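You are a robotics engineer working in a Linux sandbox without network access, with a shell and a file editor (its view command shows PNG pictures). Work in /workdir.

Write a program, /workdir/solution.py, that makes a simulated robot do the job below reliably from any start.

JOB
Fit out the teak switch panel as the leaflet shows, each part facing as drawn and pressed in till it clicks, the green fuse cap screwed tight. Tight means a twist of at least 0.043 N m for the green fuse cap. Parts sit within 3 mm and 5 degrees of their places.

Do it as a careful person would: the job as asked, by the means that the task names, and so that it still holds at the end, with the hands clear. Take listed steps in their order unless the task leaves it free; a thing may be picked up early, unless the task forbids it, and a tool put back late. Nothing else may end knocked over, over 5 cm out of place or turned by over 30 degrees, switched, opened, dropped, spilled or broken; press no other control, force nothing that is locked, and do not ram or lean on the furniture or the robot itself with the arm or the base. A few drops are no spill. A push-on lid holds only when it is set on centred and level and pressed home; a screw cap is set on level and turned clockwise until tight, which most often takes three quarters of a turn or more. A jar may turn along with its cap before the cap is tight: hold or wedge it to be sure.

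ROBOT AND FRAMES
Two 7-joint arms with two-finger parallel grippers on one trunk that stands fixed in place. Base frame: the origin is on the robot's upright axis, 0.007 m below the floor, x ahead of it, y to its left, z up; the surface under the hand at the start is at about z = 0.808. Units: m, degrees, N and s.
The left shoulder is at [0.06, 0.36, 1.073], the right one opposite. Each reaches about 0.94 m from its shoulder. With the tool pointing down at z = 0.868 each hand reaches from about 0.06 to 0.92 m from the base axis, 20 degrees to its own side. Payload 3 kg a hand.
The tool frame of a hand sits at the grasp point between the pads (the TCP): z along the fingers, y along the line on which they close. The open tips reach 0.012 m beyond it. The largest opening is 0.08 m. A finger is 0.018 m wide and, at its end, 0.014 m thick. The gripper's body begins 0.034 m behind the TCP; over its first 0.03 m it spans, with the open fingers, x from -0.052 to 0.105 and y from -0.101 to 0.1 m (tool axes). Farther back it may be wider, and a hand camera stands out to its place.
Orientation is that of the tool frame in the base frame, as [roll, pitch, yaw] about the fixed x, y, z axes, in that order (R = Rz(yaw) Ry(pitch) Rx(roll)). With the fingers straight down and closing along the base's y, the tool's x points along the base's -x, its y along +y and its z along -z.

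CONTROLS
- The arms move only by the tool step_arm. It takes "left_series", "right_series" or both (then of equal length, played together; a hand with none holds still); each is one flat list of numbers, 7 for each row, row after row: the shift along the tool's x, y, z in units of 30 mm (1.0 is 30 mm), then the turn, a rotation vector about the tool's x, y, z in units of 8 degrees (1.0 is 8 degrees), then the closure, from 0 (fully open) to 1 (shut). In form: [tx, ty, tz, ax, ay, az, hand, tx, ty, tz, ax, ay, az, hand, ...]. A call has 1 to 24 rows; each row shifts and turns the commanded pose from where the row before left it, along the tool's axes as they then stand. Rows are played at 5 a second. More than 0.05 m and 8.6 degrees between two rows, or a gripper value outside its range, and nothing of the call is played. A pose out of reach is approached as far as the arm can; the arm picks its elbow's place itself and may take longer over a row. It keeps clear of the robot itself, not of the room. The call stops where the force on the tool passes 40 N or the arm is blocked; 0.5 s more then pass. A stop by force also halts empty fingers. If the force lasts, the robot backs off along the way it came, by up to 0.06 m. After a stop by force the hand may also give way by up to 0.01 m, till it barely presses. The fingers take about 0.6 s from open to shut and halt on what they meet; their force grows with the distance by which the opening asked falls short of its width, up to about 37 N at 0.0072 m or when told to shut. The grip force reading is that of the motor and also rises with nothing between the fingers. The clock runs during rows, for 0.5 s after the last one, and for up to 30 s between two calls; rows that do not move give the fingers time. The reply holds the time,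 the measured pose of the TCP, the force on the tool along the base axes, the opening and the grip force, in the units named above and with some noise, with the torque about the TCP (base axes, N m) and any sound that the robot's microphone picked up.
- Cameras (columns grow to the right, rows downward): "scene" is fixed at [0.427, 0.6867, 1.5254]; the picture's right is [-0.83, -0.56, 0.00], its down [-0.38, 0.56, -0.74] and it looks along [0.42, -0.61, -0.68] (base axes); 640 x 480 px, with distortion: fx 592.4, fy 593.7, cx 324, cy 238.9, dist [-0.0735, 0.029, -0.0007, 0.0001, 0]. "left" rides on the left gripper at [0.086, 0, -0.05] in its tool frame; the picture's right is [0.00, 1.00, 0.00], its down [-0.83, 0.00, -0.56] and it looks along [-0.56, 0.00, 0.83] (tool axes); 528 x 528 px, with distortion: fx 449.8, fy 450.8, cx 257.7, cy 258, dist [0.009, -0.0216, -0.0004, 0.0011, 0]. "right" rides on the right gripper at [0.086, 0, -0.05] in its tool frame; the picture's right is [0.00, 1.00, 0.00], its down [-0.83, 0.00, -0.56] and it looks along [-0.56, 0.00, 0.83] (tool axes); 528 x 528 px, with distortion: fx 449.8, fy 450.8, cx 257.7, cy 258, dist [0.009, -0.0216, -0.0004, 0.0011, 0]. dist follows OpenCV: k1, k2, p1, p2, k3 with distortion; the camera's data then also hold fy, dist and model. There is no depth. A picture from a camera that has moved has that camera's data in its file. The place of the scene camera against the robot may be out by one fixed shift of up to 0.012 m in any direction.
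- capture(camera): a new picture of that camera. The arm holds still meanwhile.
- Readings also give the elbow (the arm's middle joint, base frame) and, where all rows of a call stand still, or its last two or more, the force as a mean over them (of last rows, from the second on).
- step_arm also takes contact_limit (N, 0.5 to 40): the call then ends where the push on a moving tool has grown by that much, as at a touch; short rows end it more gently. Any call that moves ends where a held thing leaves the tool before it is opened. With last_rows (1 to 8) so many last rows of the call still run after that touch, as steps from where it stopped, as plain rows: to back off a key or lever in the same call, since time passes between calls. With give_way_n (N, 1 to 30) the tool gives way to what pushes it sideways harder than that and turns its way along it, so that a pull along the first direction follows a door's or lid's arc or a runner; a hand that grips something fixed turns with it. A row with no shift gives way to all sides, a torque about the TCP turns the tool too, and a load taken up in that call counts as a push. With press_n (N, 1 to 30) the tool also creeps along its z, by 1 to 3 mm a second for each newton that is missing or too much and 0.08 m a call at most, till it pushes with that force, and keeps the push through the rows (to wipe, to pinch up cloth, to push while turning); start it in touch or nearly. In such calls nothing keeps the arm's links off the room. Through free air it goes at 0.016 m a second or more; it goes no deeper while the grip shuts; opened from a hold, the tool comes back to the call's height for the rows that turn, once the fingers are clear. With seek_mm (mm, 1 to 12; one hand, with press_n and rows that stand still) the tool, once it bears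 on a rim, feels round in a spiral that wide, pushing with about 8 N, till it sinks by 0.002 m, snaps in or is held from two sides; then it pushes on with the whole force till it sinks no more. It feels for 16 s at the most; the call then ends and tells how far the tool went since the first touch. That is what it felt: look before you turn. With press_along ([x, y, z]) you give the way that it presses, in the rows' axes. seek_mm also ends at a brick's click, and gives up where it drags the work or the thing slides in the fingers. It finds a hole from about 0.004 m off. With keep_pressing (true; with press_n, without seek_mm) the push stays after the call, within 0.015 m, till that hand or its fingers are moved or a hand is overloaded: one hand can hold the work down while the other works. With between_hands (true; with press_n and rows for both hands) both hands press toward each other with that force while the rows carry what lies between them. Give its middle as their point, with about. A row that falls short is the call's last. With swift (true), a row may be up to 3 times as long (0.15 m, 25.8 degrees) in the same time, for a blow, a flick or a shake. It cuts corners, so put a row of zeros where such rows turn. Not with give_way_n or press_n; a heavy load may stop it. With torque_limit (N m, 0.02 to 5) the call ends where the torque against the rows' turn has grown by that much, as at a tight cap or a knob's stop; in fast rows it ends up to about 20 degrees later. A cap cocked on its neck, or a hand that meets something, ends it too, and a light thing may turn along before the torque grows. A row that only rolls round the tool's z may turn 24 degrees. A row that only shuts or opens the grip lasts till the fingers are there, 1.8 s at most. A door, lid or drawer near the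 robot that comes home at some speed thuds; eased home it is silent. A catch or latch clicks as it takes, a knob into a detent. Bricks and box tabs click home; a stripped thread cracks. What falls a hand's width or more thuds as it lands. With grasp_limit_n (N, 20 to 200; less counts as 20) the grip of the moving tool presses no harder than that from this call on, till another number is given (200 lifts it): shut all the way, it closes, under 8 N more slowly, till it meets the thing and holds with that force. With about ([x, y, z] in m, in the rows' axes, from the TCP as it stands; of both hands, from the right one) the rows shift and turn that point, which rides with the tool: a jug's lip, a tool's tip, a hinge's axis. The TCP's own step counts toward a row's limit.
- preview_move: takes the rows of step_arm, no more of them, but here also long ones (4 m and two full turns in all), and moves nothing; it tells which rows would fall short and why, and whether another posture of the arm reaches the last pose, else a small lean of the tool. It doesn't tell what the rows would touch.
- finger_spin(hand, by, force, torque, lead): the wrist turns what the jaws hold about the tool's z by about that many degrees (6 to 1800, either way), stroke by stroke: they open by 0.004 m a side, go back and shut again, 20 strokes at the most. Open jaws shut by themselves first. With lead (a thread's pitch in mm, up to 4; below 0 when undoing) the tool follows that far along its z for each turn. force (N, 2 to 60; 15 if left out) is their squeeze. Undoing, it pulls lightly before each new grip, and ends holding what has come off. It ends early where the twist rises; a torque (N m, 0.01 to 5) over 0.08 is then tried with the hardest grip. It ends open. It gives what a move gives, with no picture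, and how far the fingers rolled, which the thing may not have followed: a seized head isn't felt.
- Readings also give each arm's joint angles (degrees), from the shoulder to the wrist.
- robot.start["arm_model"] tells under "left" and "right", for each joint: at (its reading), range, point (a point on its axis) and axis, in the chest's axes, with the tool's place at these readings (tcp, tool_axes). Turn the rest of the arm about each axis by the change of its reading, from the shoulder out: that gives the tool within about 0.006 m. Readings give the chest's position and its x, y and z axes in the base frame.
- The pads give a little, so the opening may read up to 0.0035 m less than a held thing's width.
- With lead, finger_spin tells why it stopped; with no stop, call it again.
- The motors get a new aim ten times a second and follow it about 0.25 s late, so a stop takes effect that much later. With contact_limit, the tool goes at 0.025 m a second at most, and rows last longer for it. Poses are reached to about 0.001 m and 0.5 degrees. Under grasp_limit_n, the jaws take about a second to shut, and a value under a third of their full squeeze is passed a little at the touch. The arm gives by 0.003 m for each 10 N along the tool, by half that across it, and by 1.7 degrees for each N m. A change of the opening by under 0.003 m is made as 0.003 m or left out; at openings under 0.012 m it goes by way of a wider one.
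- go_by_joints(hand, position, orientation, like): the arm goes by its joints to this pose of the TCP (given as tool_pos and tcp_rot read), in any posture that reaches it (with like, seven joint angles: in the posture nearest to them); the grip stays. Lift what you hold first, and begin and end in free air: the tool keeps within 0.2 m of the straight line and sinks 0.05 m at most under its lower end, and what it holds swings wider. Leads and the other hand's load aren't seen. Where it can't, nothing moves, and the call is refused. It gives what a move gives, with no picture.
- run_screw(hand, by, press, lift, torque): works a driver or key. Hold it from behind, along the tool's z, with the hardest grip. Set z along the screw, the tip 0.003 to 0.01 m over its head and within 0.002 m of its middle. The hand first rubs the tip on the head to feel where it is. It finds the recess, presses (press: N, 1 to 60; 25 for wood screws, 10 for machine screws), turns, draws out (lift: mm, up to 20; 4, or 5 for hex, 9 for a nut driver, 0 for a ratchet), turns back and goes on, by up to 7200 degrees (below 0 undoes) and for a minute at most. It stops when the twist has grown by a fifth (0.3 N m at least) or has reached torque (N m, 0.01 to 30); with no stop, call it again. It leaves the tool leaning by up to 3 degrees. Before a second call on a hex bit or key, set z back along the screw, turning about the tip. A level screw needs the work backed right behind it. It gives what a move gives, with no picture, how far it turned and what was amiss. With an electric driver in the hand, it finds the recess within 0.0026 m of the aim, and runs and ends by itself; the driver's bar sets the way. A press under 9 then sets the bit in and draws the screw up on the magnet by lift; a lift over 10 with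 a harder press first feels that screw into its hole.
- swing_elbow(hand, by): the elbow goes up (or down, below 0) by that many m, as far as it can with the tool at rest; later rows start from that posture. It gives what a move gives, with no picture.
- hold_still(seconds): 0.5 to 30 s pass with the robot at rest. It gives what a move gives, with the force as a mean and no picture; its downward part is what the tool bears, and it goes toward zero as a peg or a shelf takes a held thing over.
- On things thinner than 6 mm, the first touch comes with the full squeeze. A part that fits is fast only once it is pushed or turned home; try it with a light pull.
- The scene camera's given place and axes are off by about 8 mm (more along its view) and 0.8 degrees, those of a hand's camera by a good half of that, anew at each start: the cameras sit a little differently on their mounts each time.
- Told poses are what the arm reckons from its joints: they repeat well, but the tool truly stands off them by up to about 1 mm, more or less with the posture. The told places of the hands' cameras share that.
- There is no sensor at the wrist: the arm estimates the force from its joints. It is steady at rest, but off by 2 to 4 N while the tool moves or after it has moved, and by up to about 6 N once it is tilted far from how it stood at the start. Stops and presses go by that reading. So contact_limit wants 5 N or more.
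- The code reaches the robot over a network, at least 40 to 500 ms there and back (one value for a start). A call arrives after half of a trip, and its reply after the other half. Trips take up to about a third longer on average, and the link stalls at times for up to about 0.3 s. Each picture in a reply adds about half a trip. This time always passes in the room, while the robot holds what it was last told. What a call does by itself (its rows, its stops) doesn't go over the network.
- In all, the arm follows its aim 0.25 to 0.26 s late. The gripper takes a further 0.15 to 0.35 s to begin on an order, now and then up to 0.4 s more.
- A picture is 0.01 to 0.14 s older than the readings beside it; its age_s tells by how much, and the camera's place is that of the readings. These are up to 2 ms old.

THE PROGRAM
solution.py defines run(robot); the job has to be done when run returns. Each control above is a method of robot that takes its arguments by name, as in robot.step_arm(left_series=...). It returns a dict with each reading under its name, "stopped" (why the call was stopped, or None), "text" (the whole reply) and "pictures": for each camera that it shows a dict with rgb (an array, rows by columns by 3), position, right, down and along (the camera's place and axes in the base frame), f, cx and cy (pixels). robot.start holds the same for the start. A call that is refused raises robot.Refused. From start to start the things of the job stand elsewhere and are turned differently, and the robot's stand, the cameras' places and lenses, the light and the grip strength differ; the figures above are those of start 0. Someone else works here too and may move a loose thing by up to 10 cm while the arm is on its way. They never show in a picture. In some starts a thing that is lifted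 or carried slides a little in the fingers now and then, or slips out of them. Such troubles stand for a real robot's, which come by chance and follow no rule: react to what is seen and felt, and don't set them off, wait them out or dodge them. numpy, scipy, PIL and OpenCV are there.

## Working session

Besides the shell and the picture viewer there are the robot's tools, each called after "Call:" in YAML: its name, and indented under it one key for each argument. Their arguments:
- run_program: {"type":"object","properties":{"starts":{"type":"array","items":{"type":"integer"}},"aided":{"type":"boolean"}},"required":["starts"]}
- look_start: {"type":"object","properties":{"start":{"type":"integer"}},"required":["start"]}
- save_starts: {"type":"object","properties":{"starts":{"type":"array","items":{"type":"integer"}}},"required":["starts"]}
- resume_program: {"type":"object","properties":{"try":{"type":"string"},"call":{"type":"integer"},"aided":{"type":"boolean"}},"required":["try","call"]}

Start 0 reads:
clock: 0.0
left_tool_pos: [0.4516, 0.3134, 1.0657]
left_tcp_rot: [180.0, 0.0, 179.9]
left_force: [0.0, 0.0, 0.0]
left_torque: [0.0, 0.0, 0.0]
left_opening: 0.08
left_gripper_force: 0.0
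left_joint angles: [3.4, -26.7, 3.1, 146.5, 1.6, 60.1, 5.4]
left_elbow: [-0.0081, 0.3602, 1.392]
right_tool_pos: [0.5969, -0.0992, 1.0982]
right_tcp_rot: [180.0, 0.0, -180.0]
right_force: [0.0, 0.0, 0.0]
right_torque: [0.0, 0.0, 0.0]
right_opening: 0.08
right_gripper_force: 0.0
right_joint angles: [21.1, 7.5, 5.0, 105.0, -0.7, 67.6, 26.4]
right_elbow: [0.1718, -0.309, 1.3759]
chest position: [-0.0, -0.0, 1.073]
chest axes: [[1.0, -0.0005, 0.0], [0.0005, 1.0, 0.0], [0.0, 0.0, 1.0]]
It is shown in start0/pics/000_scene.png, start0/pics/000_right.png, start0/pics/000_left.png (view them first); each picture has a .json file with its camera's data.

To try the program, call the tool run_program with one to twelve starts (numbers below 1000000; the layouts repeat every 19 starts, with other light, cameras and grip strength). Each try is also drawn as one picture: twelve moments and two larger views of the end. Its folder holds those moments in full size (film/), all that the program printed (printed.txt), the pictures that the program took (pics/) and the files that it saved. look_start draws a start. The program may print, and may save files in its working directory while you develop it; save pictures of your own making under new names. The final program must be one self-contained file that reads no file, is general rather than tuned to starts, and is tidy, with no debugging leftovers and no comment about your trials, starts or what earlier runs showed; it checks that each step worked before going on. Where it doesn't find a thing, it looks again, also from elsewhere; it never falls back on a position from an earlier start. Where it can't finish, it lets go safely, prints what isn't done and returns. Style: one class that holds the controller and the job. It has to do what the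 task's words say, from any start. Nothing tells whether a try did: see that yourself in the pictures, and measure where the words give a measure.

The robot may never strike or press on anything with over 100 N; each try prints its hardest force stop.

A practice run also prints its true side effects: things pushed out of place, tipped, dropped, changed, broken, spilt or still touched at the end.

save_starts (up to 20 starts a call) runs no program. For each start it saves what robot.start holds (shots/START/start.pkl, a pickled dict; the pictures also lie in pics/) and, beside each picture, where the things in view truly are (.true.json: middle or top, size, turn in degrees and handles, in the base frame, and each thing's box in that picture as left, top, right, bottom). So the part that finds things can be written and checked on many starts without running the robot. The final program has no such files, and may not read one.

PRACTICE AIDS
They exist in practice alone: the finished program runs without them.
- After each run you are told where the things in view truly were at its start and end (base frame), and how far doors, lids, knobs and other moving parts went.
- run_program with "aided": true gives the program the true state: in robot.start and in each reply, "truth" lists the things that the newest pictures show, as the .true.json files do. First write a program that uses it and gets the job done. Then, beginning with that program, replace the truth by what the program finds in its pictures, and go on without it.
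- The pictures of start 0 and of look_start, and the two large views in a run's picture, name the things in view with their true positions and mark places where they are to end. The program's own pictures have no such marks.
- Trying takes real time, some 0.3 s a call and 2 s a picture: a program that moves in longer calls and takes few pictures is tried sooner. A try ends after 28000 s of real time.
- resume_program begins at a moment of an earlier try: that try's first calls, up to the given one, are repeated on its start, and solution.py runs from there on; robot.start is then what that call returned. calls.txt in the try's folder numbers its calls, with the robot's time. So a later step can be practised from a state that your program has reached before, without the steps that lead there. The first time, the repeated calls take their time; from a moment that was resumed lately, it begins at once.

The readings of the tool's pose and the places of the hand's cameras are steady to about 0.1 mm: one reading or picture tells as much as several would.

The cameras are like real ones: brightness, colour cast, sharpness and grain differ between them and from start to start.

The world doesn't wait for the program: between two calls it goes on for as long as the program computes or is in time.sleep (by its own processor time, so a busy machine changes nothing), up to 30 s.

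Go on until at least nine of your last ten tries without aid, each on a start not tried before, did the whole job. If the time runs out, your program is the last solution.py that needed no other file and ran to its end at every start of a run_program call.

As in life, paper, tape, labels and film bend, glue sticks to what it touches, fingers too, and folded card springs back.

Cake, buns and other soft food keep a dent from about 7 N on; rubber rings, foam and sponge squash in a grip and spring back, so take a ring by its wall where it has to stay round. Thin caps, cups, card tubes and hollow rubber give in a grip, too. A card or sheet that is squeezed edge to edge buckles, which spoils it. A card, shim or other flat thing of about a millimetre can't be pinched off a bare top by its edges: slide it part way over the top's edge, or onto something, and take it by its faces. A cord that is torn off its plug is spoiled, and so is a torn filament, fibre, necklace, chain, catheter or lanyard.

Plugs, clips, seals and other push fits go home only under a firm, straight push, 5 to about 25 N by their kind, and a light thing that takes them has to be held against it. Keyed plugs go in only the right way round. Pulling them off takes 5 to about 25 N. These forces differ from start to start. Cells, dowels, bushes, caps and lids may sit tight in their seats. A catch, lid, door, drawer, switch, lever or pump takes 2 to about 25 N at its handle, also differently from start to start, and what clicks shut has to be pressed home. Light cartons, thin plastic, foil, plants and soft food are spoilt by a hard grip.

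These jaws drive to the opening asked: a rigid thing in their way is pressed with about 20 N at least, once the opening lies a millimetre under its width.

```bash
cd /workdir; ls -laR . | head -50; cat start0/pics/*.json; nproc; free -g; python3 -c "import cv2, numpy, scipy, sys; print(cv2.__version__, numpy.__version__, scipy.__version__, sys.version)"
```

```text
.:
total 16
drwxr-xr-x  4 agent agent 4096 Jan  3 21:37 .
drwxr-xr-x 22 root  root  4096 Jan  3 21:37 ..
drwxr-xr-x  2 agent agent 4096 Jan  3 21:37 pics
drwxr-xr-x  3 agent agent 4096 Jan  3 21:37 start0

./pics:
total 8
drwxr-xr-x 2 agent agent 4096 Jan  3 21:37 .
drwxr-xr-x 4 agent agent 4096 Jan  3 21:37 ..

./start0:
total 12
drwxr-xr-x 3 agent agent 4096 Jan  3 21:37 .
drwxr-xr-x 4 agent agent 4096 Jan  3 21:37 ..
drwxr-xr-x 2 agent agent 4096 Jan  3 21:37 pics

./start0/pics:
total 1288
drwxr-xr-x 2 agent agent   4096 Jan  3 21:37 .
drwxr-xr-x 3 agent agent   4096 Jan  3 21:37 ..
-rw-r--r-- 1 agent agent    273 Jan  1  1970 000_left.json
-rw-r--r-- 1 agent agent 374298 Jan  1  1970 000_left.png
-rw-r--r-- 1 agent agent    276 Jan  1  1970 000_right.json
-rw-r--r-- 1 agent agent 406019 Jan  1  1970 000_right.png
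-rw-r--r-- 1 agent agent    275 Jan  1  1970 000_scene.json
-rw-r--r-- 1 agent agent 509231 Jan  1  1970 000_scene.png
{"position": [0.3657, 0.315, 1.1155], "right": [0.0013, 1.0, 0.0001], "down": [0.8269, -0.0011, 0.5625], "along": [0.5625, -0.0007, -0.8269], "f": 449.8, "cx": 257.7, "cy": 258.0, "fy": 450.8, "dist": [0.009, -0.0216, -0.0004, 0.0011, 0], "model": "radial", "age_s": 0.114}{"position": [0.5109, -0.1008, 1.1501], "right": [0.0009, 1.0, -0.0003], "down": [0.8274, -0.0006, 0.5616], "along": [0.5616, -0.0008, -0.8274], "f": 449.8, "cx": 257.7, "cy": 258.0, "fy": 450.8, "dist": [0.009, -0.0216, -0.0004, 0.0011, 0], "model": "radial", "age_s": 0.124}{"position": [0.427, 0.6867, 1.5254], "right": [-0.8254, -0.5645, 0.0], "down": [-0.3824, 0.5591, -0.7357], "along": [0.4153, -0.6073, -0.6773], "f": 592.4, "cx": 324.0, "cy": 238.9, "fy": 593.7, "dist": [-0.0735, 0.029, -0.0007, 0.0001, 0], "model": "radial", "age_s": 0.12}2
               total        used        free      shared  buff/cache   available
Mem:               3           0           3           0           0           3
Swap:              0           0           0
4.12.0 2.3.5 1.16.1 3.13.15 (main, Aug  5 2026, 12:25:43) [GCC 15.3.0]
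```

View /workdir/start0/pics/000_scene.png

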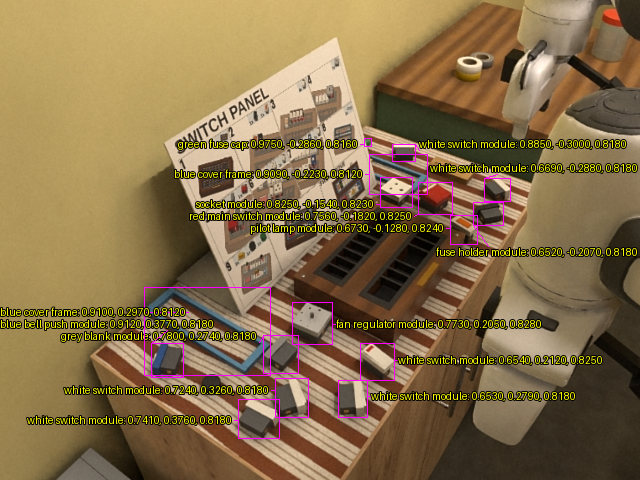

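View /workdir/start0/pics/000_right.png

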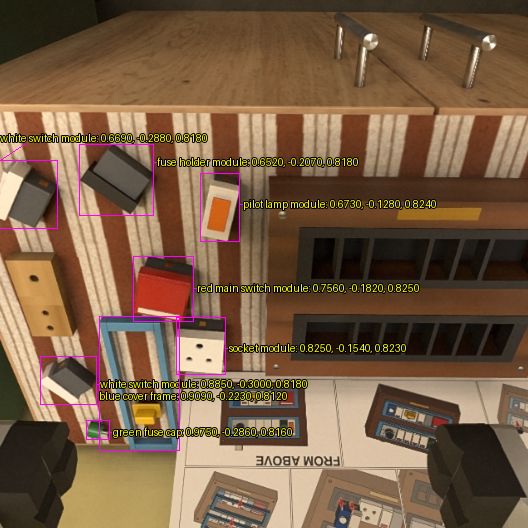

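View /workdir/start0/pics/000_left.png

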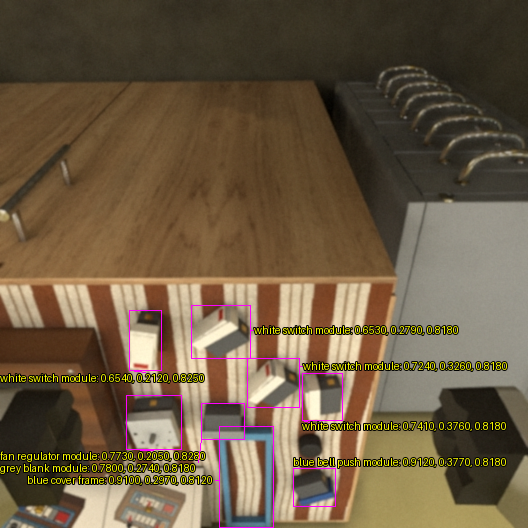

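Call:
save_starts:
  starts: [0,1,2,3,4,5,6,7,8,9,10,11,12,13,14,15,16,17,18]

```text
shots/0: start.pkl, pics/000_scene.true.json, pics/000_right.true.json, pics/000_left.true.json
shots/1: start.pkl, pics/000_scene.true.json, pics/000_right.true.json, pics/000_left.true.json
shots/2: start.pkl, pics/000_scene.true.json, pics/000_right.true.json, pics/000_left.true.json
shots/3: start.pkl, pics/000_scene.true.json, pics/000_right.true.json, pics/000_left.true.json
shots/4: start.pkl, pics/000_scene.true.json, pics/000_right.true.json, pics/000_left.true.json
shots/5: start.pkl, pics/000_scene.true.json, pics/000_right.true.json, pics/000_left.true.json
shots/6: start.pkl, pics/000_scene.true.json, pics/000_right.true.json, pics/000_left.true.json
shots/7: start.pkl, pics/000_scene.true.json, pics/000_right.true.json, pics/000_left.true.json
shots/8: start.pkl, pics/000_scene.true.json, pics/000_right.true.json, pics/000_left.true.json
shots/9: start.pkl, pics/000_scene.true.json, pics/000_right.true.json, pics/000_left.true.json
shots/10: start.pkl, pics/000_scene.true.json, pics/000_right.true.json, pics/000_left.true.json
shots/11: start.pkl, pics/000_scene.true.json, pics/000_right.true.json, pics/000_left.true.json
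shots/12: start.pkl, pics/000_scene.true.json, pics/000_right.true.json, pics/000_left.true.json
shots/13: start.pkl, pics/000_scene.true.json, pics/000_right.true.json, pics/000_left.true.json
shots/14: start.pkl, pics/000_scene.true.json, pics/000_right.true.json, pics/000_left.true.json
shots/15: start.pkl, pics/000_scene.true.json, pics/000_right.true.json, pics/000_left.true.json
shots/16: start.pkl, pics/000_scene.true.json, pics/000_right.true.json, pics/000_left.true.json
shots/17: start.pkl, pics/000_scene.true.json, pics/000_right.true.json, pics/000_left.true.json
shots/18: start.pkl, pics/000_scene.true.json, pics/000_right.true.json, pics/000_left.true.json
```

```bash
cd /workdir; ls -la shots/0 shots/0/pics; python3 -c "
import json,pickle
t=json.load(open('shots/0/pics/000_scene.true.json'))
print(type(t))
for k in (t if isinstance(t,list) else t.items()): print(k)
s=pickle.load(open('shots/0/start.pkl','rb'))
for k,v in s.items():
    if k!='pictures': print(k,repr(v))
for k,v in s['pictures'].items(): print(k,{a:(b if a!='rgb' else b.shape) for a,b in v.items()})
"
```

```text
shots/0:
total 2552
drwxr-xr-x  3 agent agent    4096 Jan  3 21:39 .
drwxr-xr-x 21 agent agent    4096 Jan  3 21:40 ..
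drwxr-xr-x  2 agent agent    4096 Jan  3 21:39 pics
-rw-r--r--  1 agent agent 2599230 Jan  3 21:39 start.pkl

shots/0/pics:
total 1284
drwxr-xr-x 2 agent agent   4096 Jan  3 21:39 .
drwxr-xr-x 3 agent agent   4096 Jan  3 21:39 ..
-rw-r--r-- 1 agent agent    273 Jan  1  1970 000_left.json
-rw-r--r-- 1 agent agent 375095 Jan  1  1970 000_left.png
-rw-r--r-- 1 agent agent   2677 Jan  1  1970 000_left.true.json
-rw-r--r-- 1 agent agent    276 Jan  1  1970 000_right.json
-rw-r--r-- 1 agent agent 403779 Jan  1  1970 000_right.png
-rw-r--r-- 1 agent agent   2670 Jan  1  1970 000_right.true.json
-rw-r--r-- 1 agent agent    275 Jan  1  1970 000_scene.json
-rw-r--r-- 1 agent agent 496608 Jan  1  1970 000_scene.png
-rw-r--r-- 1 agent agent   2909 Jan  1  1970 000_scene.true.json
<class 'dict'>
('time_s', 0.0)
('things', [{'name': 'pilot lamp module', 'centre': [0.673, -0.128, 0.824], 'size': [0.022, 0.045, 0.035], 'yaw': -103.0, 'tilt': 0, 'foot_top_z': [0.807, 0.842], 'box': [450, 215, 477, 244]}, {'name': 'fuse holder module', 'centre': [0.652, -0.207, 0.818], 'size': [0.022, 0.045, 0.033], 'yaw': 139.0, 'tilt': 85, 'foot_top_z': [0.805, 0.83], 'box': [473, 202, 503, 225]}, {'name': 'white switch module', 'centre': [0.654, 0.212, 0.825], 'size': [0.022, 0.045, 0.036], 'yaw': -101.0, 'tilt': 0, 'foot_top_z': [0.807, 0.843], 'box': [360, 343, 394, 380]}, {'name': 'white switch module', 'centre': [0.653, 0.279, 0.818], 'size': [0.022, 0.045, 0.036], 'yaw': 36.0, 'tilt': 85, 'foot_top_z': [0.805, 0.831], 'box': [338, 380, 367, 417]}, {'name': 'white switch module', 'centre': [0.741, 0.376, 0.818], 'size': [0.022, 0.045, 0.036], 'yaw': 94.0, 'tilt': 85, 'foot_top_z': [0.805, 0.831], 'box': [238, 399, 279, 438]}, {'name': 'white switch module', 'centre': [0.724, 0.326, 0.818], 'size':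 [0.022, 0.045, 0.036], 'yaw': 51.0, 'tilt': 85, 'foot_top_z': [0.805, 0.831], 'box': [275, 378, 308, 417]}, {'name': 'fan regulator module', 'centre': [0.773, 0.205, 0.828], 'size': [0.045, 0.045, 0.042], 'yaw': -85.0, 'tilt': 0, 'foot_top_z': [0.807, 0.849], 'box': [292, 302, 332, 344]}, {'name': 'red main switch module', 'centre': [0.756, -0.182, 0.825], 'size': [0.045, 0.045, 0.036], 'yaw': -104.0, 'tilt': 0, 'foot_top_z': [0.807, 0.843], 'box': [418, 182, 452, 214]}, {'name': 'grey blank module', 'centre': [0.78, 0.274, 0.818], 'size': [0.022, 0.045, 0.033], 'yaw': 179.0, 'tilt': 85, 'foot_top_z': [0.805, 0.83], 'box': [263, 335, 298, 373]}, {'name': 'white switch module', 'centre': [0.885, -0.3, 0.818], 'size': [0.022, 0.045, 0.036], 'yaw': 124.0, 'tilt': 85, 'foot_top_z': [0.805, 0.831], 'box': [392, 144, 415, 161]}, {'name': 'socket module', 'centre': [0.825, -0.154, 0.823], 'size': [0.045, 0.045, 0.033], 'yaw': 85.0, 'tilt': 0, 'foot_top_z': [0.807, 0.84], 'box': [380, 177, 412, 207]}, {'name': 'white switch module', 'centre': [0.669, -0.288, 0.818], 'size': [0.022, 0.045, 0.036], 'yaw': 55.0, 'tilt': 85, 'foot_top_z': [0.805, 0.831], 'box': [484, 178, 510, 201]}, {'name': 'blue bell push module', 'centre': [0.912, 0.377, 0.818], 'size': [0.022, 0.045, 0.036], 'yaw': -152.0, 'tilt': 85, 'foot_top_z': [0.805, 0.831], 'box': [151, 343, 183, 377]}, {'name': 'blue cover frame', 'centre': [0.91, 0.297, 0.812], 'size': [0.208, 0.06, 0.01], 'yaw': 0.0, 'tilt': 0, 'foot_top_z': [0.807, 0.817], 'box': [144, 287, 270, 375]}, {'name': 'blue cover frame', 'centre': [0.909, -0.223, 0.812], 'size': [0.208, 0.06, 0.01], 'yaw': 0.0, 'tilt': 0, 'foot_top_z': [0.807, 0.817], 'box': [369, 154, 427, 194]}, {'name': 'green fuse cap', 'centre': [0.975, -0.286, 0.816], 'size': [0.018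, 0.018, 0.024], 'yaw': -110.0, 'tilt': 91, 'foot_top_z': [0.807, 0.825], 'box': [364, 138, 371, 146]}])
stopped None
text 'clock: 0.0\nleft_tool_pos: [0.4516, 0.3134, 1.0657]\nleft_tcp_rot: [180.0, 0.0, 179.9]\nleft_force: [0.0, 0.0, 0.0]\nleft_torque: [0.0, 0.0, 0.0]\nleft_opening: 0.08\nleft_gripper_force: 0.0\nleft_joint angles: [3.4, -26.7, 3.1, 146.5, 1.6, 60.1, 5.4]\nleft_elbow: [-0.0081, 0.3602, 1.392]\nright_tool_pos: [0.5969, -0.0992, 1.0982]\nright_tcp_rot: [180.0, 0.0, -180.0]\nright_force: [0.0, 0.0, 0.0]\nright_torque: [0.0, 0.0, 0.0]\nright_opening: 0.08\nright_gripper_force: 0.0\nright_joint angles: [21.1, 7.5, 5.0, 105.0, -0.7, 67.6, 26.4]\nright_elbow: [0.1718, -0.309, 1.3759]\nchest position: [-0.0, -0.0, 1.073]\nchest axes: [[1.0, -0.0005, 0.0], [0.0005, 1.0, 0.0], [0.0, 0.0, 1.0]]'
clock 0.0
left_tool_pos [0.4516, 0.3134, 1.0657]
left_tcp_rot [180.0, 0.0, 179.9]
left_force [0.0, 0.0, 0.0]
left_torque [0.0, 0.0, 0.0]
left_opening 0.08
left_gripper_force 0.0
left_joint angles [3.4, -26.7, 3.1, 146.5, 1.6, 60.1, 5.4]
left_elbow [-0.0081, 0.3602, 1.392]
right_tool_pos [0.5969, -0.0992, 1.0982]
right_tcp_rot [180.0, 0.0, -180.0]
right_force [0.0, 0.0, 0.0]
right_torque [0.0, 0.0, 0.0]
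right_opening 0.08
right_gripper_force 0.0
right_joint angles [21.1, 7.5, 5.0, 105.0, -0.7, 67.6, 26.4]
right_elbow [0.1718, -0.309, 1.3759]
chest position [-0.0, -0.0, 1.073]
chest axes [[1.0, -0.0005, 0.0], [0.0005, 1.0, 0.0], [0.0, 0.0, 1.0]]
arm_model {'left': {'at': [3.41, -26.66, 3.12, 146.51, 1.61, 60.1, 5.37], 'range': [[-164.0, 164.0], [-99.0, 99.0], [-164.0, 164.0], [6.0, 174.0], [-164.0, 164.0], [-33.0, 179.0], [-209.0, 119.0]], 'point': [[0.06, 0.36, 0.0], [0.06, 0.36, 0.0], [-0.0815, 0.3684, 0.2824], [-0.0083, 0.3596, 0.3194], [0.3639, 0.3221, 0.1996], [0.3639, 0.3221, 0.1996], [0.4515, 0.3138, 0.0926]], 'axis': [[0.0, 0.0, -1.0], [0.0596, 0.9982, 0.0], [0.4478, -0.0267, -0.8937], [0.108, 0.9938, 0.0244], [-0.8632, 0.0816, 0.4982], [0.0941, 0.9956, 0.0], [-0.0004, 0.0, 1.0]], 'slides': [False, False, False, False, False, False, False], 'tcp': [0.4516, 0.3138, -0.0074], 'tool_axes': [[-1.0, 0.0005, -0.0004], [0.0005, 1.0, 0.0], [0.0004, 0.0, -1.0]]}, 'right': {'at': [21.15, 7.49, 5.04, 104.99, -0.71, 67.57, 26.42], 'range': [[-164.0, 164.0], [-99.0, 99.0], [-164.0, 164.0], [6.0, 174.0], [-164.0, 164.0], [-33.0, 179.0], [-209.0, 119.0]], 'point': [[0.06, -0.36, 0.0], [0.06, -0.36, 0.0], [0.0984, -0.3451, 0.3133], [0.1718, -0.309, 0.3026], [0.5183, -0.138, 0.2322], [0.5183, -0.138, 0.2322], [0.5971, -0.0989, 0.1252]], 'axis': [[0.0, 0.0, 1.0], [-0.3608, 0.9326, 0.0], [0.1215, 0.047, 0.9915], [-0.4406, 0.8976, 0.0114], [0.8277, 0.4111, -0.3818], [-0.4449, 0.8956, -0.0001], [-0.0003, -0.0002, -1.0]], 'slides': [False, False, False, False, False, False, False], 'tcp': [0.597, -0.0989, 0.0252], 'tool_axes': [[-1.0, 0.0002, 0.0003], [0.0002, 1.0, -0.0002], [-0.0003, -0.0002, -1.0]]}}
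scene {'position': array([0.427 , 0.6867, 1.5254]), 'right': array([-0.8254, -0.5645,  0.    ]), 'down': array([-0.3824,  0.5591, -0.7357]), 'along': array([ 0.4153, -0.6073, -0.6773]), 'f': 592.4, 'cx': 324.0, 'cy': 238.9, 'fy': 593.7, 'dist': array([-0.0735,  0.029 , -0.0007,  0.0001,  0.    ]), 'model': 'radial', 'age_s': 0.12, 'rgb': (480, 640, 3)}
right {'position': array([ 0.5109, -0.1008,  1.1501]), 'right': array([ 9.e-04,  1.e+00, -3.e-04]), 'down': array([ 8.274e-01, -6.000e-04,  5.616e-01]), 'along': array([ 5.616e-01, -8.000e-04, -8.274e-01]), 'f': 449.8, 'cx': 257.7, 'cy': 258.0, 'fy': 450.8, 'dist': array([ 0.009 , -0.0216, -0.0004,  0.0011,  0.    ]), 'model': 'radial', 'age_s': 0.124, 'rgb': (528, 528, 3)}
left {'position': array([0.3657, 0.315 , 1.1155]), 'right': array([1.3e-03, 1.0e+00, 1.0e-04]), 'down': array([ 0.8269, -0.0011,  0.5625]), 'along': array([ 5.625e-01, -7.000e-04, -8.269e-01]), 'f': 449.8, 'cx': 257.7, 'cy': 258.0, 'fy': 450.8, 'dist': array([ 0.009 , -0.0216, -0.0004,  0.0011,  0.    ]), 'model': 'radial', 'age_s': 0.114, 'rgb': (528, 528, 3)}
```

```bash
cd /workdir; mkdir -p v; cat > /workdir/mont.py <<'E'
import sys, cv2, numpy as np
def mont(files,out,cols=3,scale=1.0):
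    ims=[cv2.imread(f) if isinstance(f,str) else f for f in files]
    ims=[cv2.resize(i,None,fx=scale,fy=scale,interpolation=cv2.INTER_AREA if scale<1 else cv2.INTER_CUBIC) for i in ims]
    h=max(i.shape[0] for i in ims); w=max(i.shape[1] for i in ims)
    rows=(len(ims)+cols-1)//cols
    M=np.zeros((rows*h,cols*w,3),np.uint8)
    for k,i in enumerate(ims):
        M[k//cols*h:k//cols*h+i.shape[0],k%cols*w:k%cols*w+i.shape[1]]=i
    cv2.imwrite(out,M)
if __name__=='__main__':
    mont(sys.argv[4:],sys.argv[1],int(sys.argv[2]),float(sys.argv[3]))
E
python3 mont.py v/a.png 3 1 shots/{0,1,2,3,4,5}/pics/000_scene.png
python3 mont.py v/b.png 3 1 shots/{6,7,8,9,10,11}/pics/000_scene.png
python3 mont.py v/c.png 3 0.9 shots/{12,13,14,15,16,17,18}/pics/000_scene.png
python3 - <<'E'
import json
for s in range(19):
    T={}
    for c in ['scene','left','right']:
        j=json.load(open(f'shots/{s}/pics/000_{c}.true.json'))
        for t in j['things']:
            T[(t['name'],tuple(t['centre']))]=t
    print('--',s,len(T), list(j.keys()))
    if s in (1,2,3):
      for t in T.values(): print(t['name'],t['centre'],t['size'],t['yaw'],t['tilt'],t['foot_top_z'],[k for k in t if k not in('name','centre','size','yaw','tilt','foot_top_z','box')])
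E
```

```text
-- 0 16 ['time_s', 'things']
-- 1 16 ['time_s', 'things']
pilot lamp module [0.747, -0.145, 0.81] [0.022, 0.045, 0.035] 178.0 85 [0.797, 0.823] []
fuse holder module [0.632, -0.357, 0.81] [0.022, 0.045, 0.033] 84.0 85 [0.797, 0.823] []
white switch module [0.595, 0.315, 0.81] [0.022, 0.045, 0.036] -6.0 85 [0.797, 0.823] []
white switch module [0.823, 0.405, 0.81] [0.022, 0.045, 0.036] -86.0 85 [0.797, 0.823] []
white switch module [0.893, 0.381, 0.81] [0.022, 0.045, 0.036] 99.0 85 [0.797, 0.823] []
white switch module [0.753, 0.372, 0.81] [0.022, 0.045, 0.036] 68.0 85 [0.797, 0.823] []
fan regulator module [0.677, 0.253, 0.821] [0.045, 0.045, 0.042] -54.0 0 [0.799, 0.842] []
red main switch module [0.638, -0.288, 0.818] [0.045, 0.045, 0.036] 139.0 0 [0.799, 0.836] []
grey blank module [0.754, 0.192, 0.81] [0.022, 0.045, 0.033] -2.0 85 [0.797, 0.823] []
white switch module [0.614, -0.226, 0.81] [0.022, 0.045, 0.036] -86.0 85 [0.797, 0.823] []
socket module [0.727, -0.21, 0.816] [0.045, 0.045, 0.033] 94.0 0 [0.799, 0.832] []
white switch module [0.609, -0.174, 0.81] [0.022, 0.045, 0.036] 129.0 85 [0.797, 0.823] []
blue bell push module [0.681, 0.369, 0.81] [0.022, 0.045, 0.036] -82.0 85 [0.797, 0.823] []
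blue cover frame [0.859, 0.29, 0.804] [0.208, 0.06, 0.01] 2.0 0 [0.799, 0.809] []
blue cover frame [0.88, -0.23, 0.804] [0.208, 0.06, 0.01] 2.0 0 [0.799, 0.809] []
green fuse cap [0.676, -0.153, 0.808] [0.018, 0.018, 0.024] -72.0 91 [0.799, 0.817] []
-- 2 16 ['time_s', 'things']
pilot lamp module [0.803, -0.385, 0.815] [0.022, 0.045, 0.035] -47.0 85 [0.802, 0.828] []
fuse holder module [0.609, -0.35, 0.815] [0.022, 0.045, 0.033] 18.0 85 [0.802, 0.828] []
white switch module [0.598, 0.146, 0.815] [0.022, 0.045, 0.036] 64.0 85 [0.802, 0.828] []
white switch module [0.8, 0.139, 0.815] [0.022, 0.045, 0.036] 20.0 85 [0.802, 0.828] []
white switch module [0.595, 0.206, 0.815] [0.022, 0.045, 0.036] -109.0 85 [0.802, 0.828] []
white switch module [0.735, 0.16, 0.815] [0.022, 0.045, 0.036] -176.0 85 [0.802, 0.828] []
fan regulator module [0.729, 0.227, 0.826] [0.045, 0.045, 0.042] -9.0 0 [0.804, 0.847] []
red main switch module [0.876, -0.389, 0.823] [0.045, 0.045, 0.036] -153.0 0 [0.804, 0.841] []
grey blank module [0.83, 0.32, 0.815] [0.022, 0.045, 0.033] -52.0 85 [0.802, 0.828] []
white switch module [0.677, -0.191, 0.823] [0.022, 0.045, 0.036] -121.0 0 [0.804, 0.841] []
socket module [0.704, -0.266, 0.821] [0.045, 0.045, 0.033] -110.0 0 [0.804, 0.837] []
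white switch module [0.564, -0.205, 0.815] [0.022, 0.045, 0.036] -178.0 79 [0.8, 0.829] []
blue bell push module [0.661, 0.165, 0.815] [0.022, 0.045, 0.036] 80.0 85 [0.802, 0.828] []
blue cover frame [0.877, 0.238, 0.809] [0.208, 0.06, 0.01] -6.0 0 [0.804, 0.814] []
blue cover frame [0.85, -0.298, 0.809] [0.208, 0.06, 0.01] -3.0 0 [0.804, 0.814] []
green fuse cap [0.857, -0.286, 0.813] [0.018, 0.018, 0.024] -172.0 91 [0.804, 0.823] []
-- 3 16 ['time_s', 'things']
pilot lamp module [0.653, -0.226, 0.817] [0.022, 0.045, 0.035] 150.0 85 [0.804, 0.83] []
fuse holder module [0.826, -0.233, 0.817] [0.022, 0.045, 0.033] 116.0 85 [0.804, 0.83] []
white switch module [0.649, 0.126, 0.817] [0.022, 0.045, 0.036] -155.0 85 [0.804, 0.83] []
white switch module [0.734, 0.304, 0.817] [0.022, 0.045, 0.036] -129.0 85 [0.804, 0.83] []
white switch module [0.683, 0.215, 0.817] [0.022, 0.045, 0.036] -3.0 85 [0.804, 0.83] []
white switch module [0.931, 0.316, 0.817] [0.022, 0.045, 0.036] 1.0 85 [0.804, 0.83] []
fan regulator module [0.837, 0.133, 0.828] [0.045, 0.045, 0.042] 5.0 0 [0.806, 0.849] []
red main switch module [0.65, -0.304, 0.825] [0.045, 0.045, 0.036] 24.0 0 [0.806, 0.843] []
grey blank module [0.756, 0.117, 0.817] [0.022, 0.045, 0.033] -61.0 85 [0.804, 0.83] []
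white switch module [0.614, -0.08, 0.817] [0.022, 0.045, 0.036] -176.0 79 [0.802, 0.831] []
socket module [0.739, -0.234, 0.823] [0.045, 0.045, 0.033] 159.0 0 [0.806, 0.839] []
white switch module [0.674, -0.391, 0.817] [0.022, 0.045, 0.036] 8.0 85 [0.804, 0.83] []
blue bell push module [0.619, 0.026, 0.817] [0.022, 0.045, 0.036] -96.0 90 [0.804, 0.829] []
blue cover frame [0.913, 0.231, 0.811] [0.208, 0.06, 0.01] 6.0 0 [0.806, 0.816] []
blue cover frame [0.902, -0.311, 0.811] [0.208, 0.06, 0.01] -1.0 0 [0.806, 0.816] []
green fuse cap [0.826, -0.311, 0.815] [0.018, 0.018, 0.024] -125.0 91 [0.806, 0.824] []
-- 4 16 ['time_s', 'things']
-- 5 16 ['time_s', 'things']
-- 6 16 ['time_s', 'things']
-- 7 16 ['time_s', 'things']
-- 8 16 ['time_s', 'things']
-- 9 16 ['time_s', 'things']
-- 10 16 ['time_s', 'things']
-- 11 16 ['time_s', 'things']
-- 12 16 ['time_s', 'things']
-- 13 16 ['time_s', 'things']
-- 14 16 ['time_s', 'things']
-- 15 16 ['time_s', 'things']
-- 16 16 ['time_s', 'things']
-- 17 16 ['time_s', 'things']
-- 18 16 ['time_s', 'things']
```

View /workdir/v/a.png

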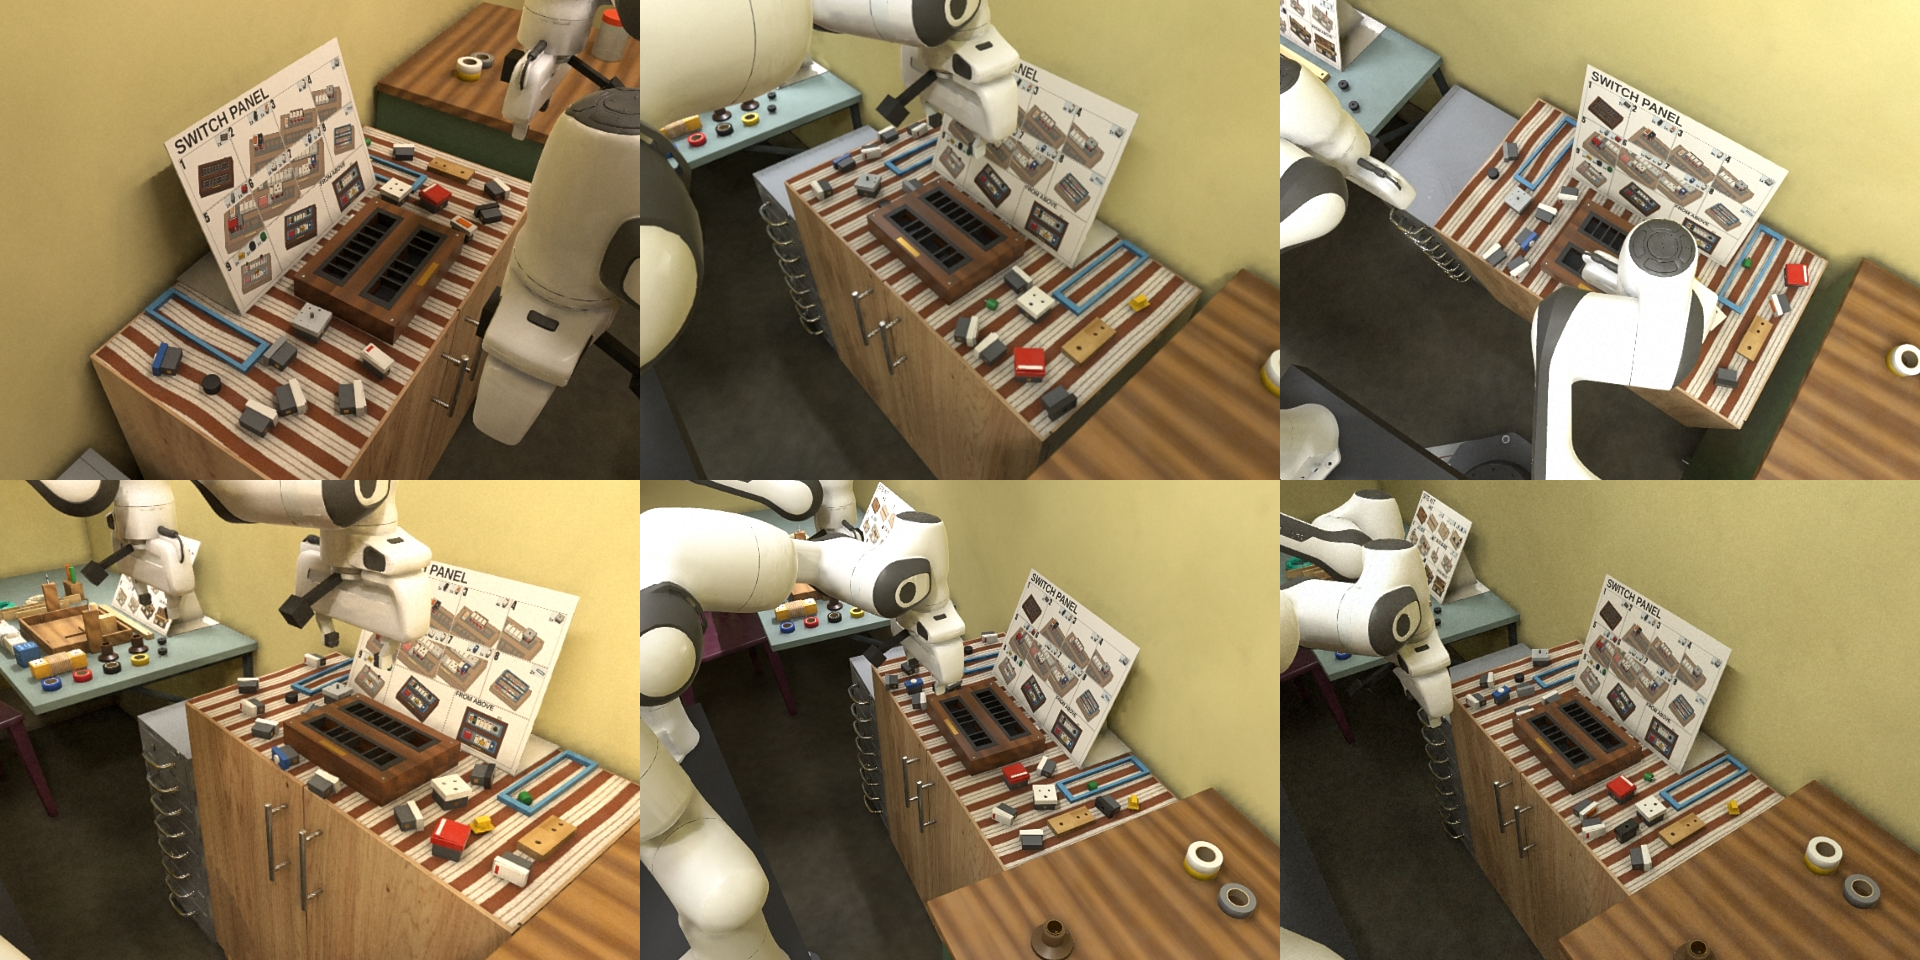

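View /workdir/v/b.png

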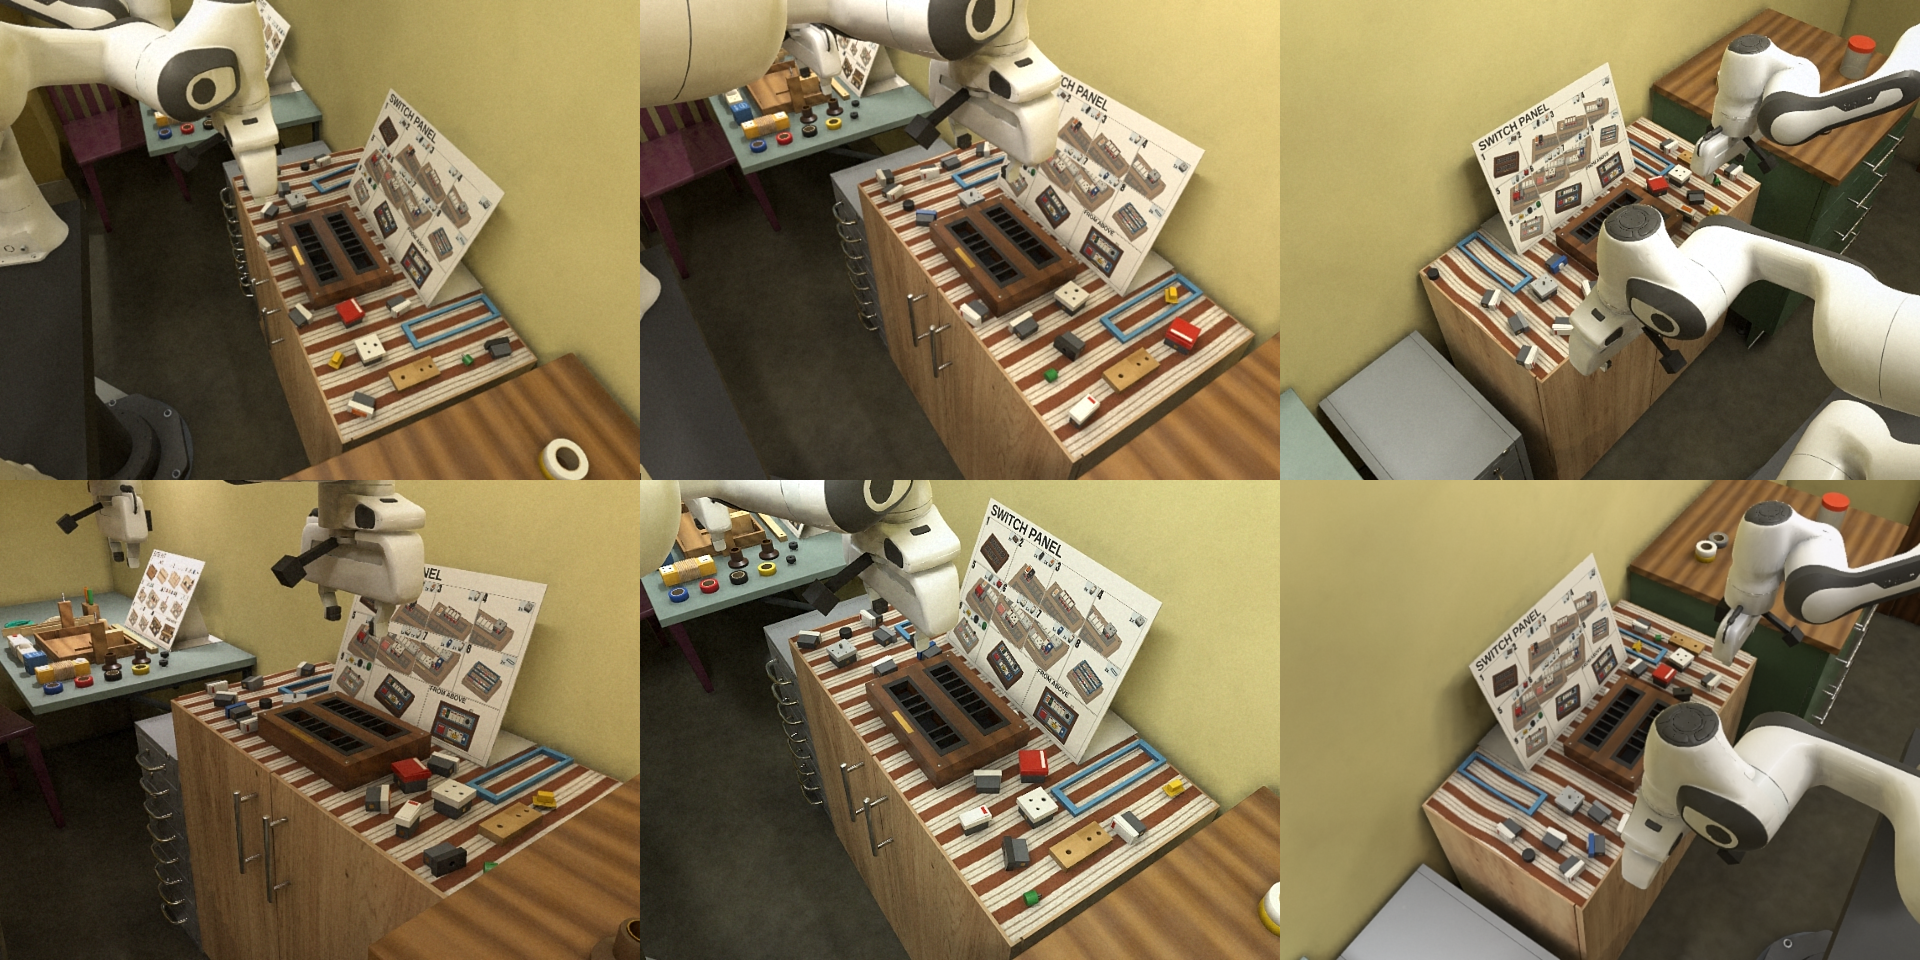

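View /workdir/v/c.png

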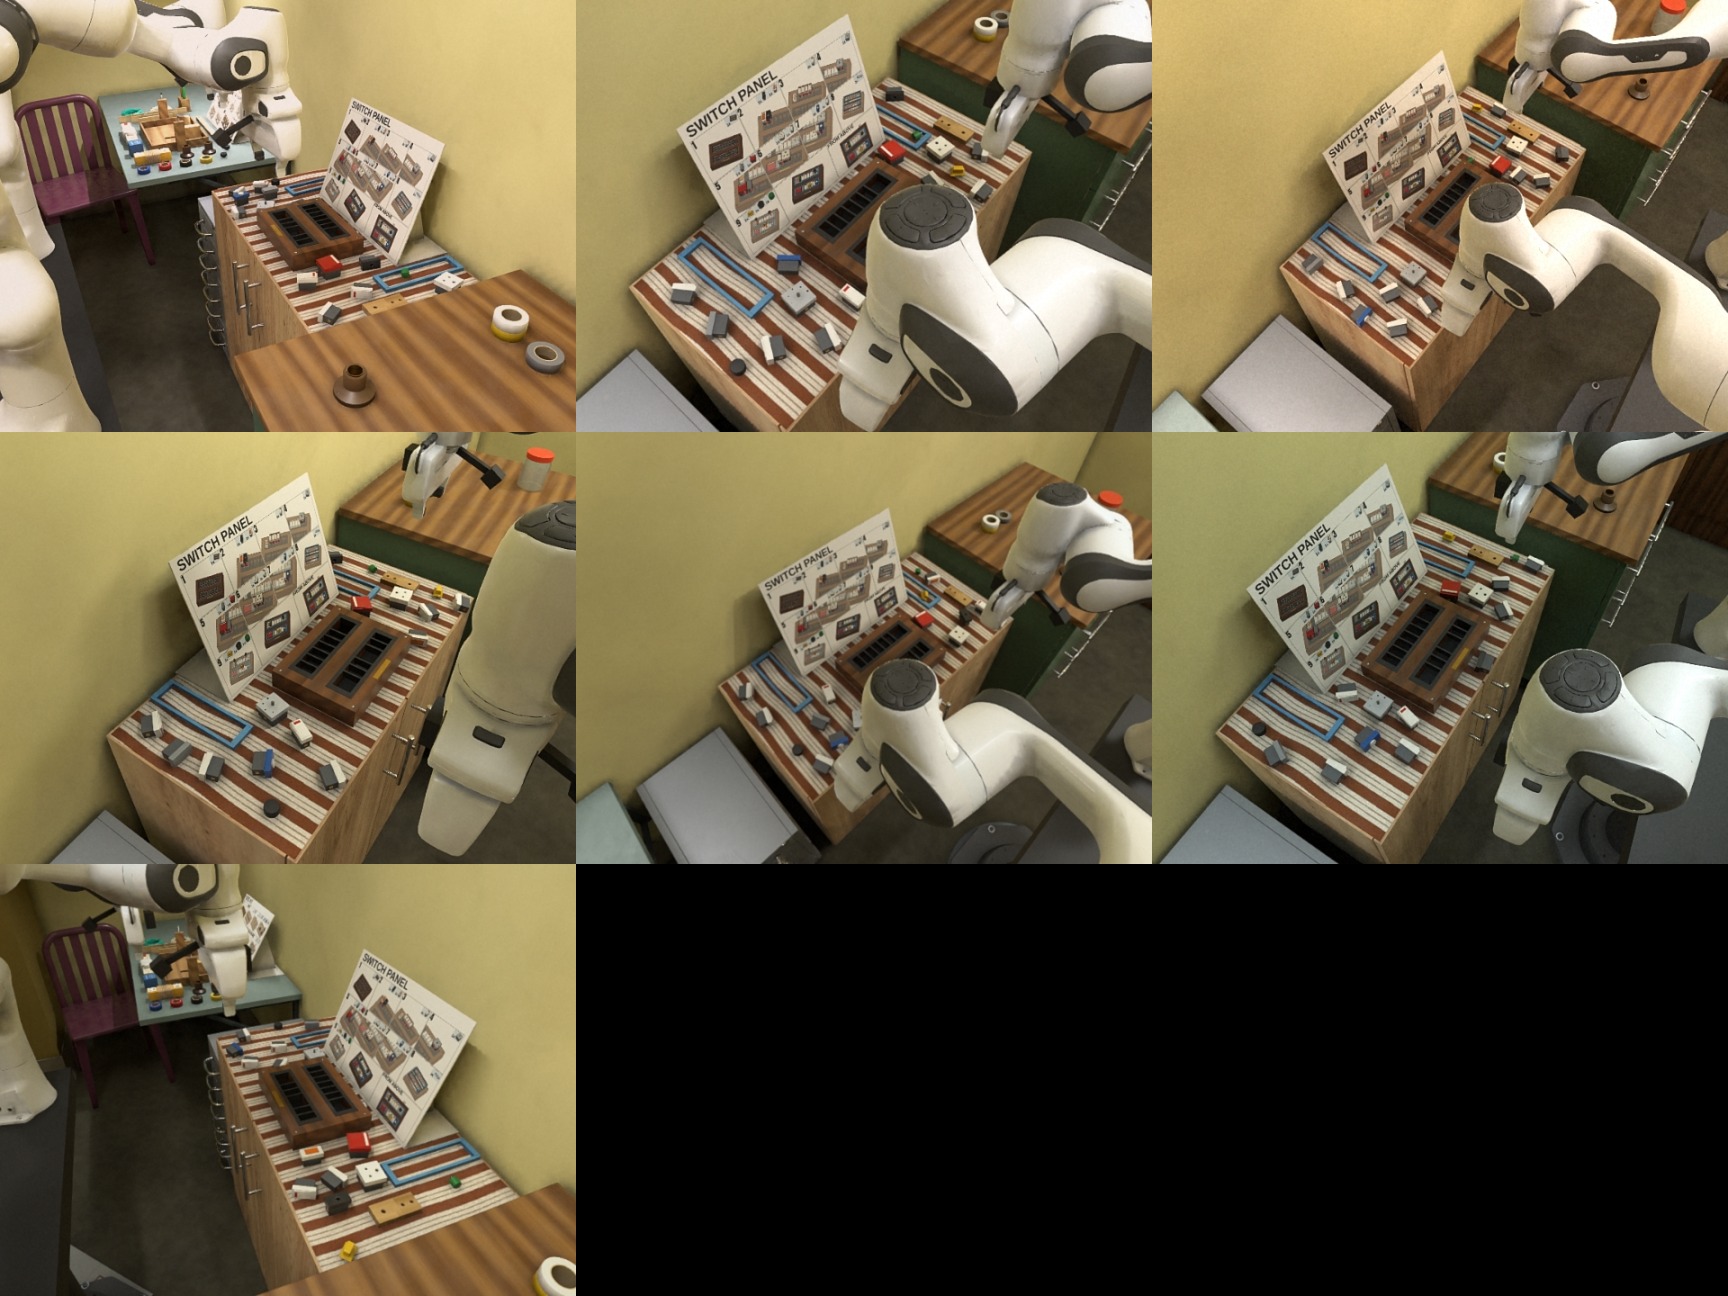

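Call:
look_start:
  start: 1

```text
clock: 0.0
left_tool_pos: [0.4945, 0.3468, 1.1037]
left_tcp_rot: [179.9, 0.1, 179.9]
left_force: [0.0, 0.0, 0.0]
left_torque: [0.0, 0.0, 0.0]
left_opening: 0.08
left_gripper_force: 0.1
left_joint angles: [1.2, -21.0, 0.5, 135.9, 0.1, 65.0, 1.5]
left_elbow: [0.0239, 0.36, 1.3982]
right_tool_pos: [0.6606, -0.0834, 1.1213]
right_tcp_rot: [180.0, 0.0, -180.0]
right_force: [0.0, 0.0, 0.0]
right_torque: [0.0, 0.0, 0.0]
right_opening: 0.08
right_gripper_force: 0.1
right_joint angles: [20.6, 19.0, 5.0, 85.6, -1.7, 75.4, 25.7]
right_elbow: [0.2269, -0.2901, 1.345]
chest position: [0.0002, -0.0, 1.0731]
chest axes: [[1.0, 0.0, 0.0], [0.0, 1.0, 0.0], [0.0, 0.0, 1.0]]
pictures: runs/002_start1/pics/000_scene.png, runs/002_start1/pics/000_right.png, runs/002_start1/pics/000_left.png
```

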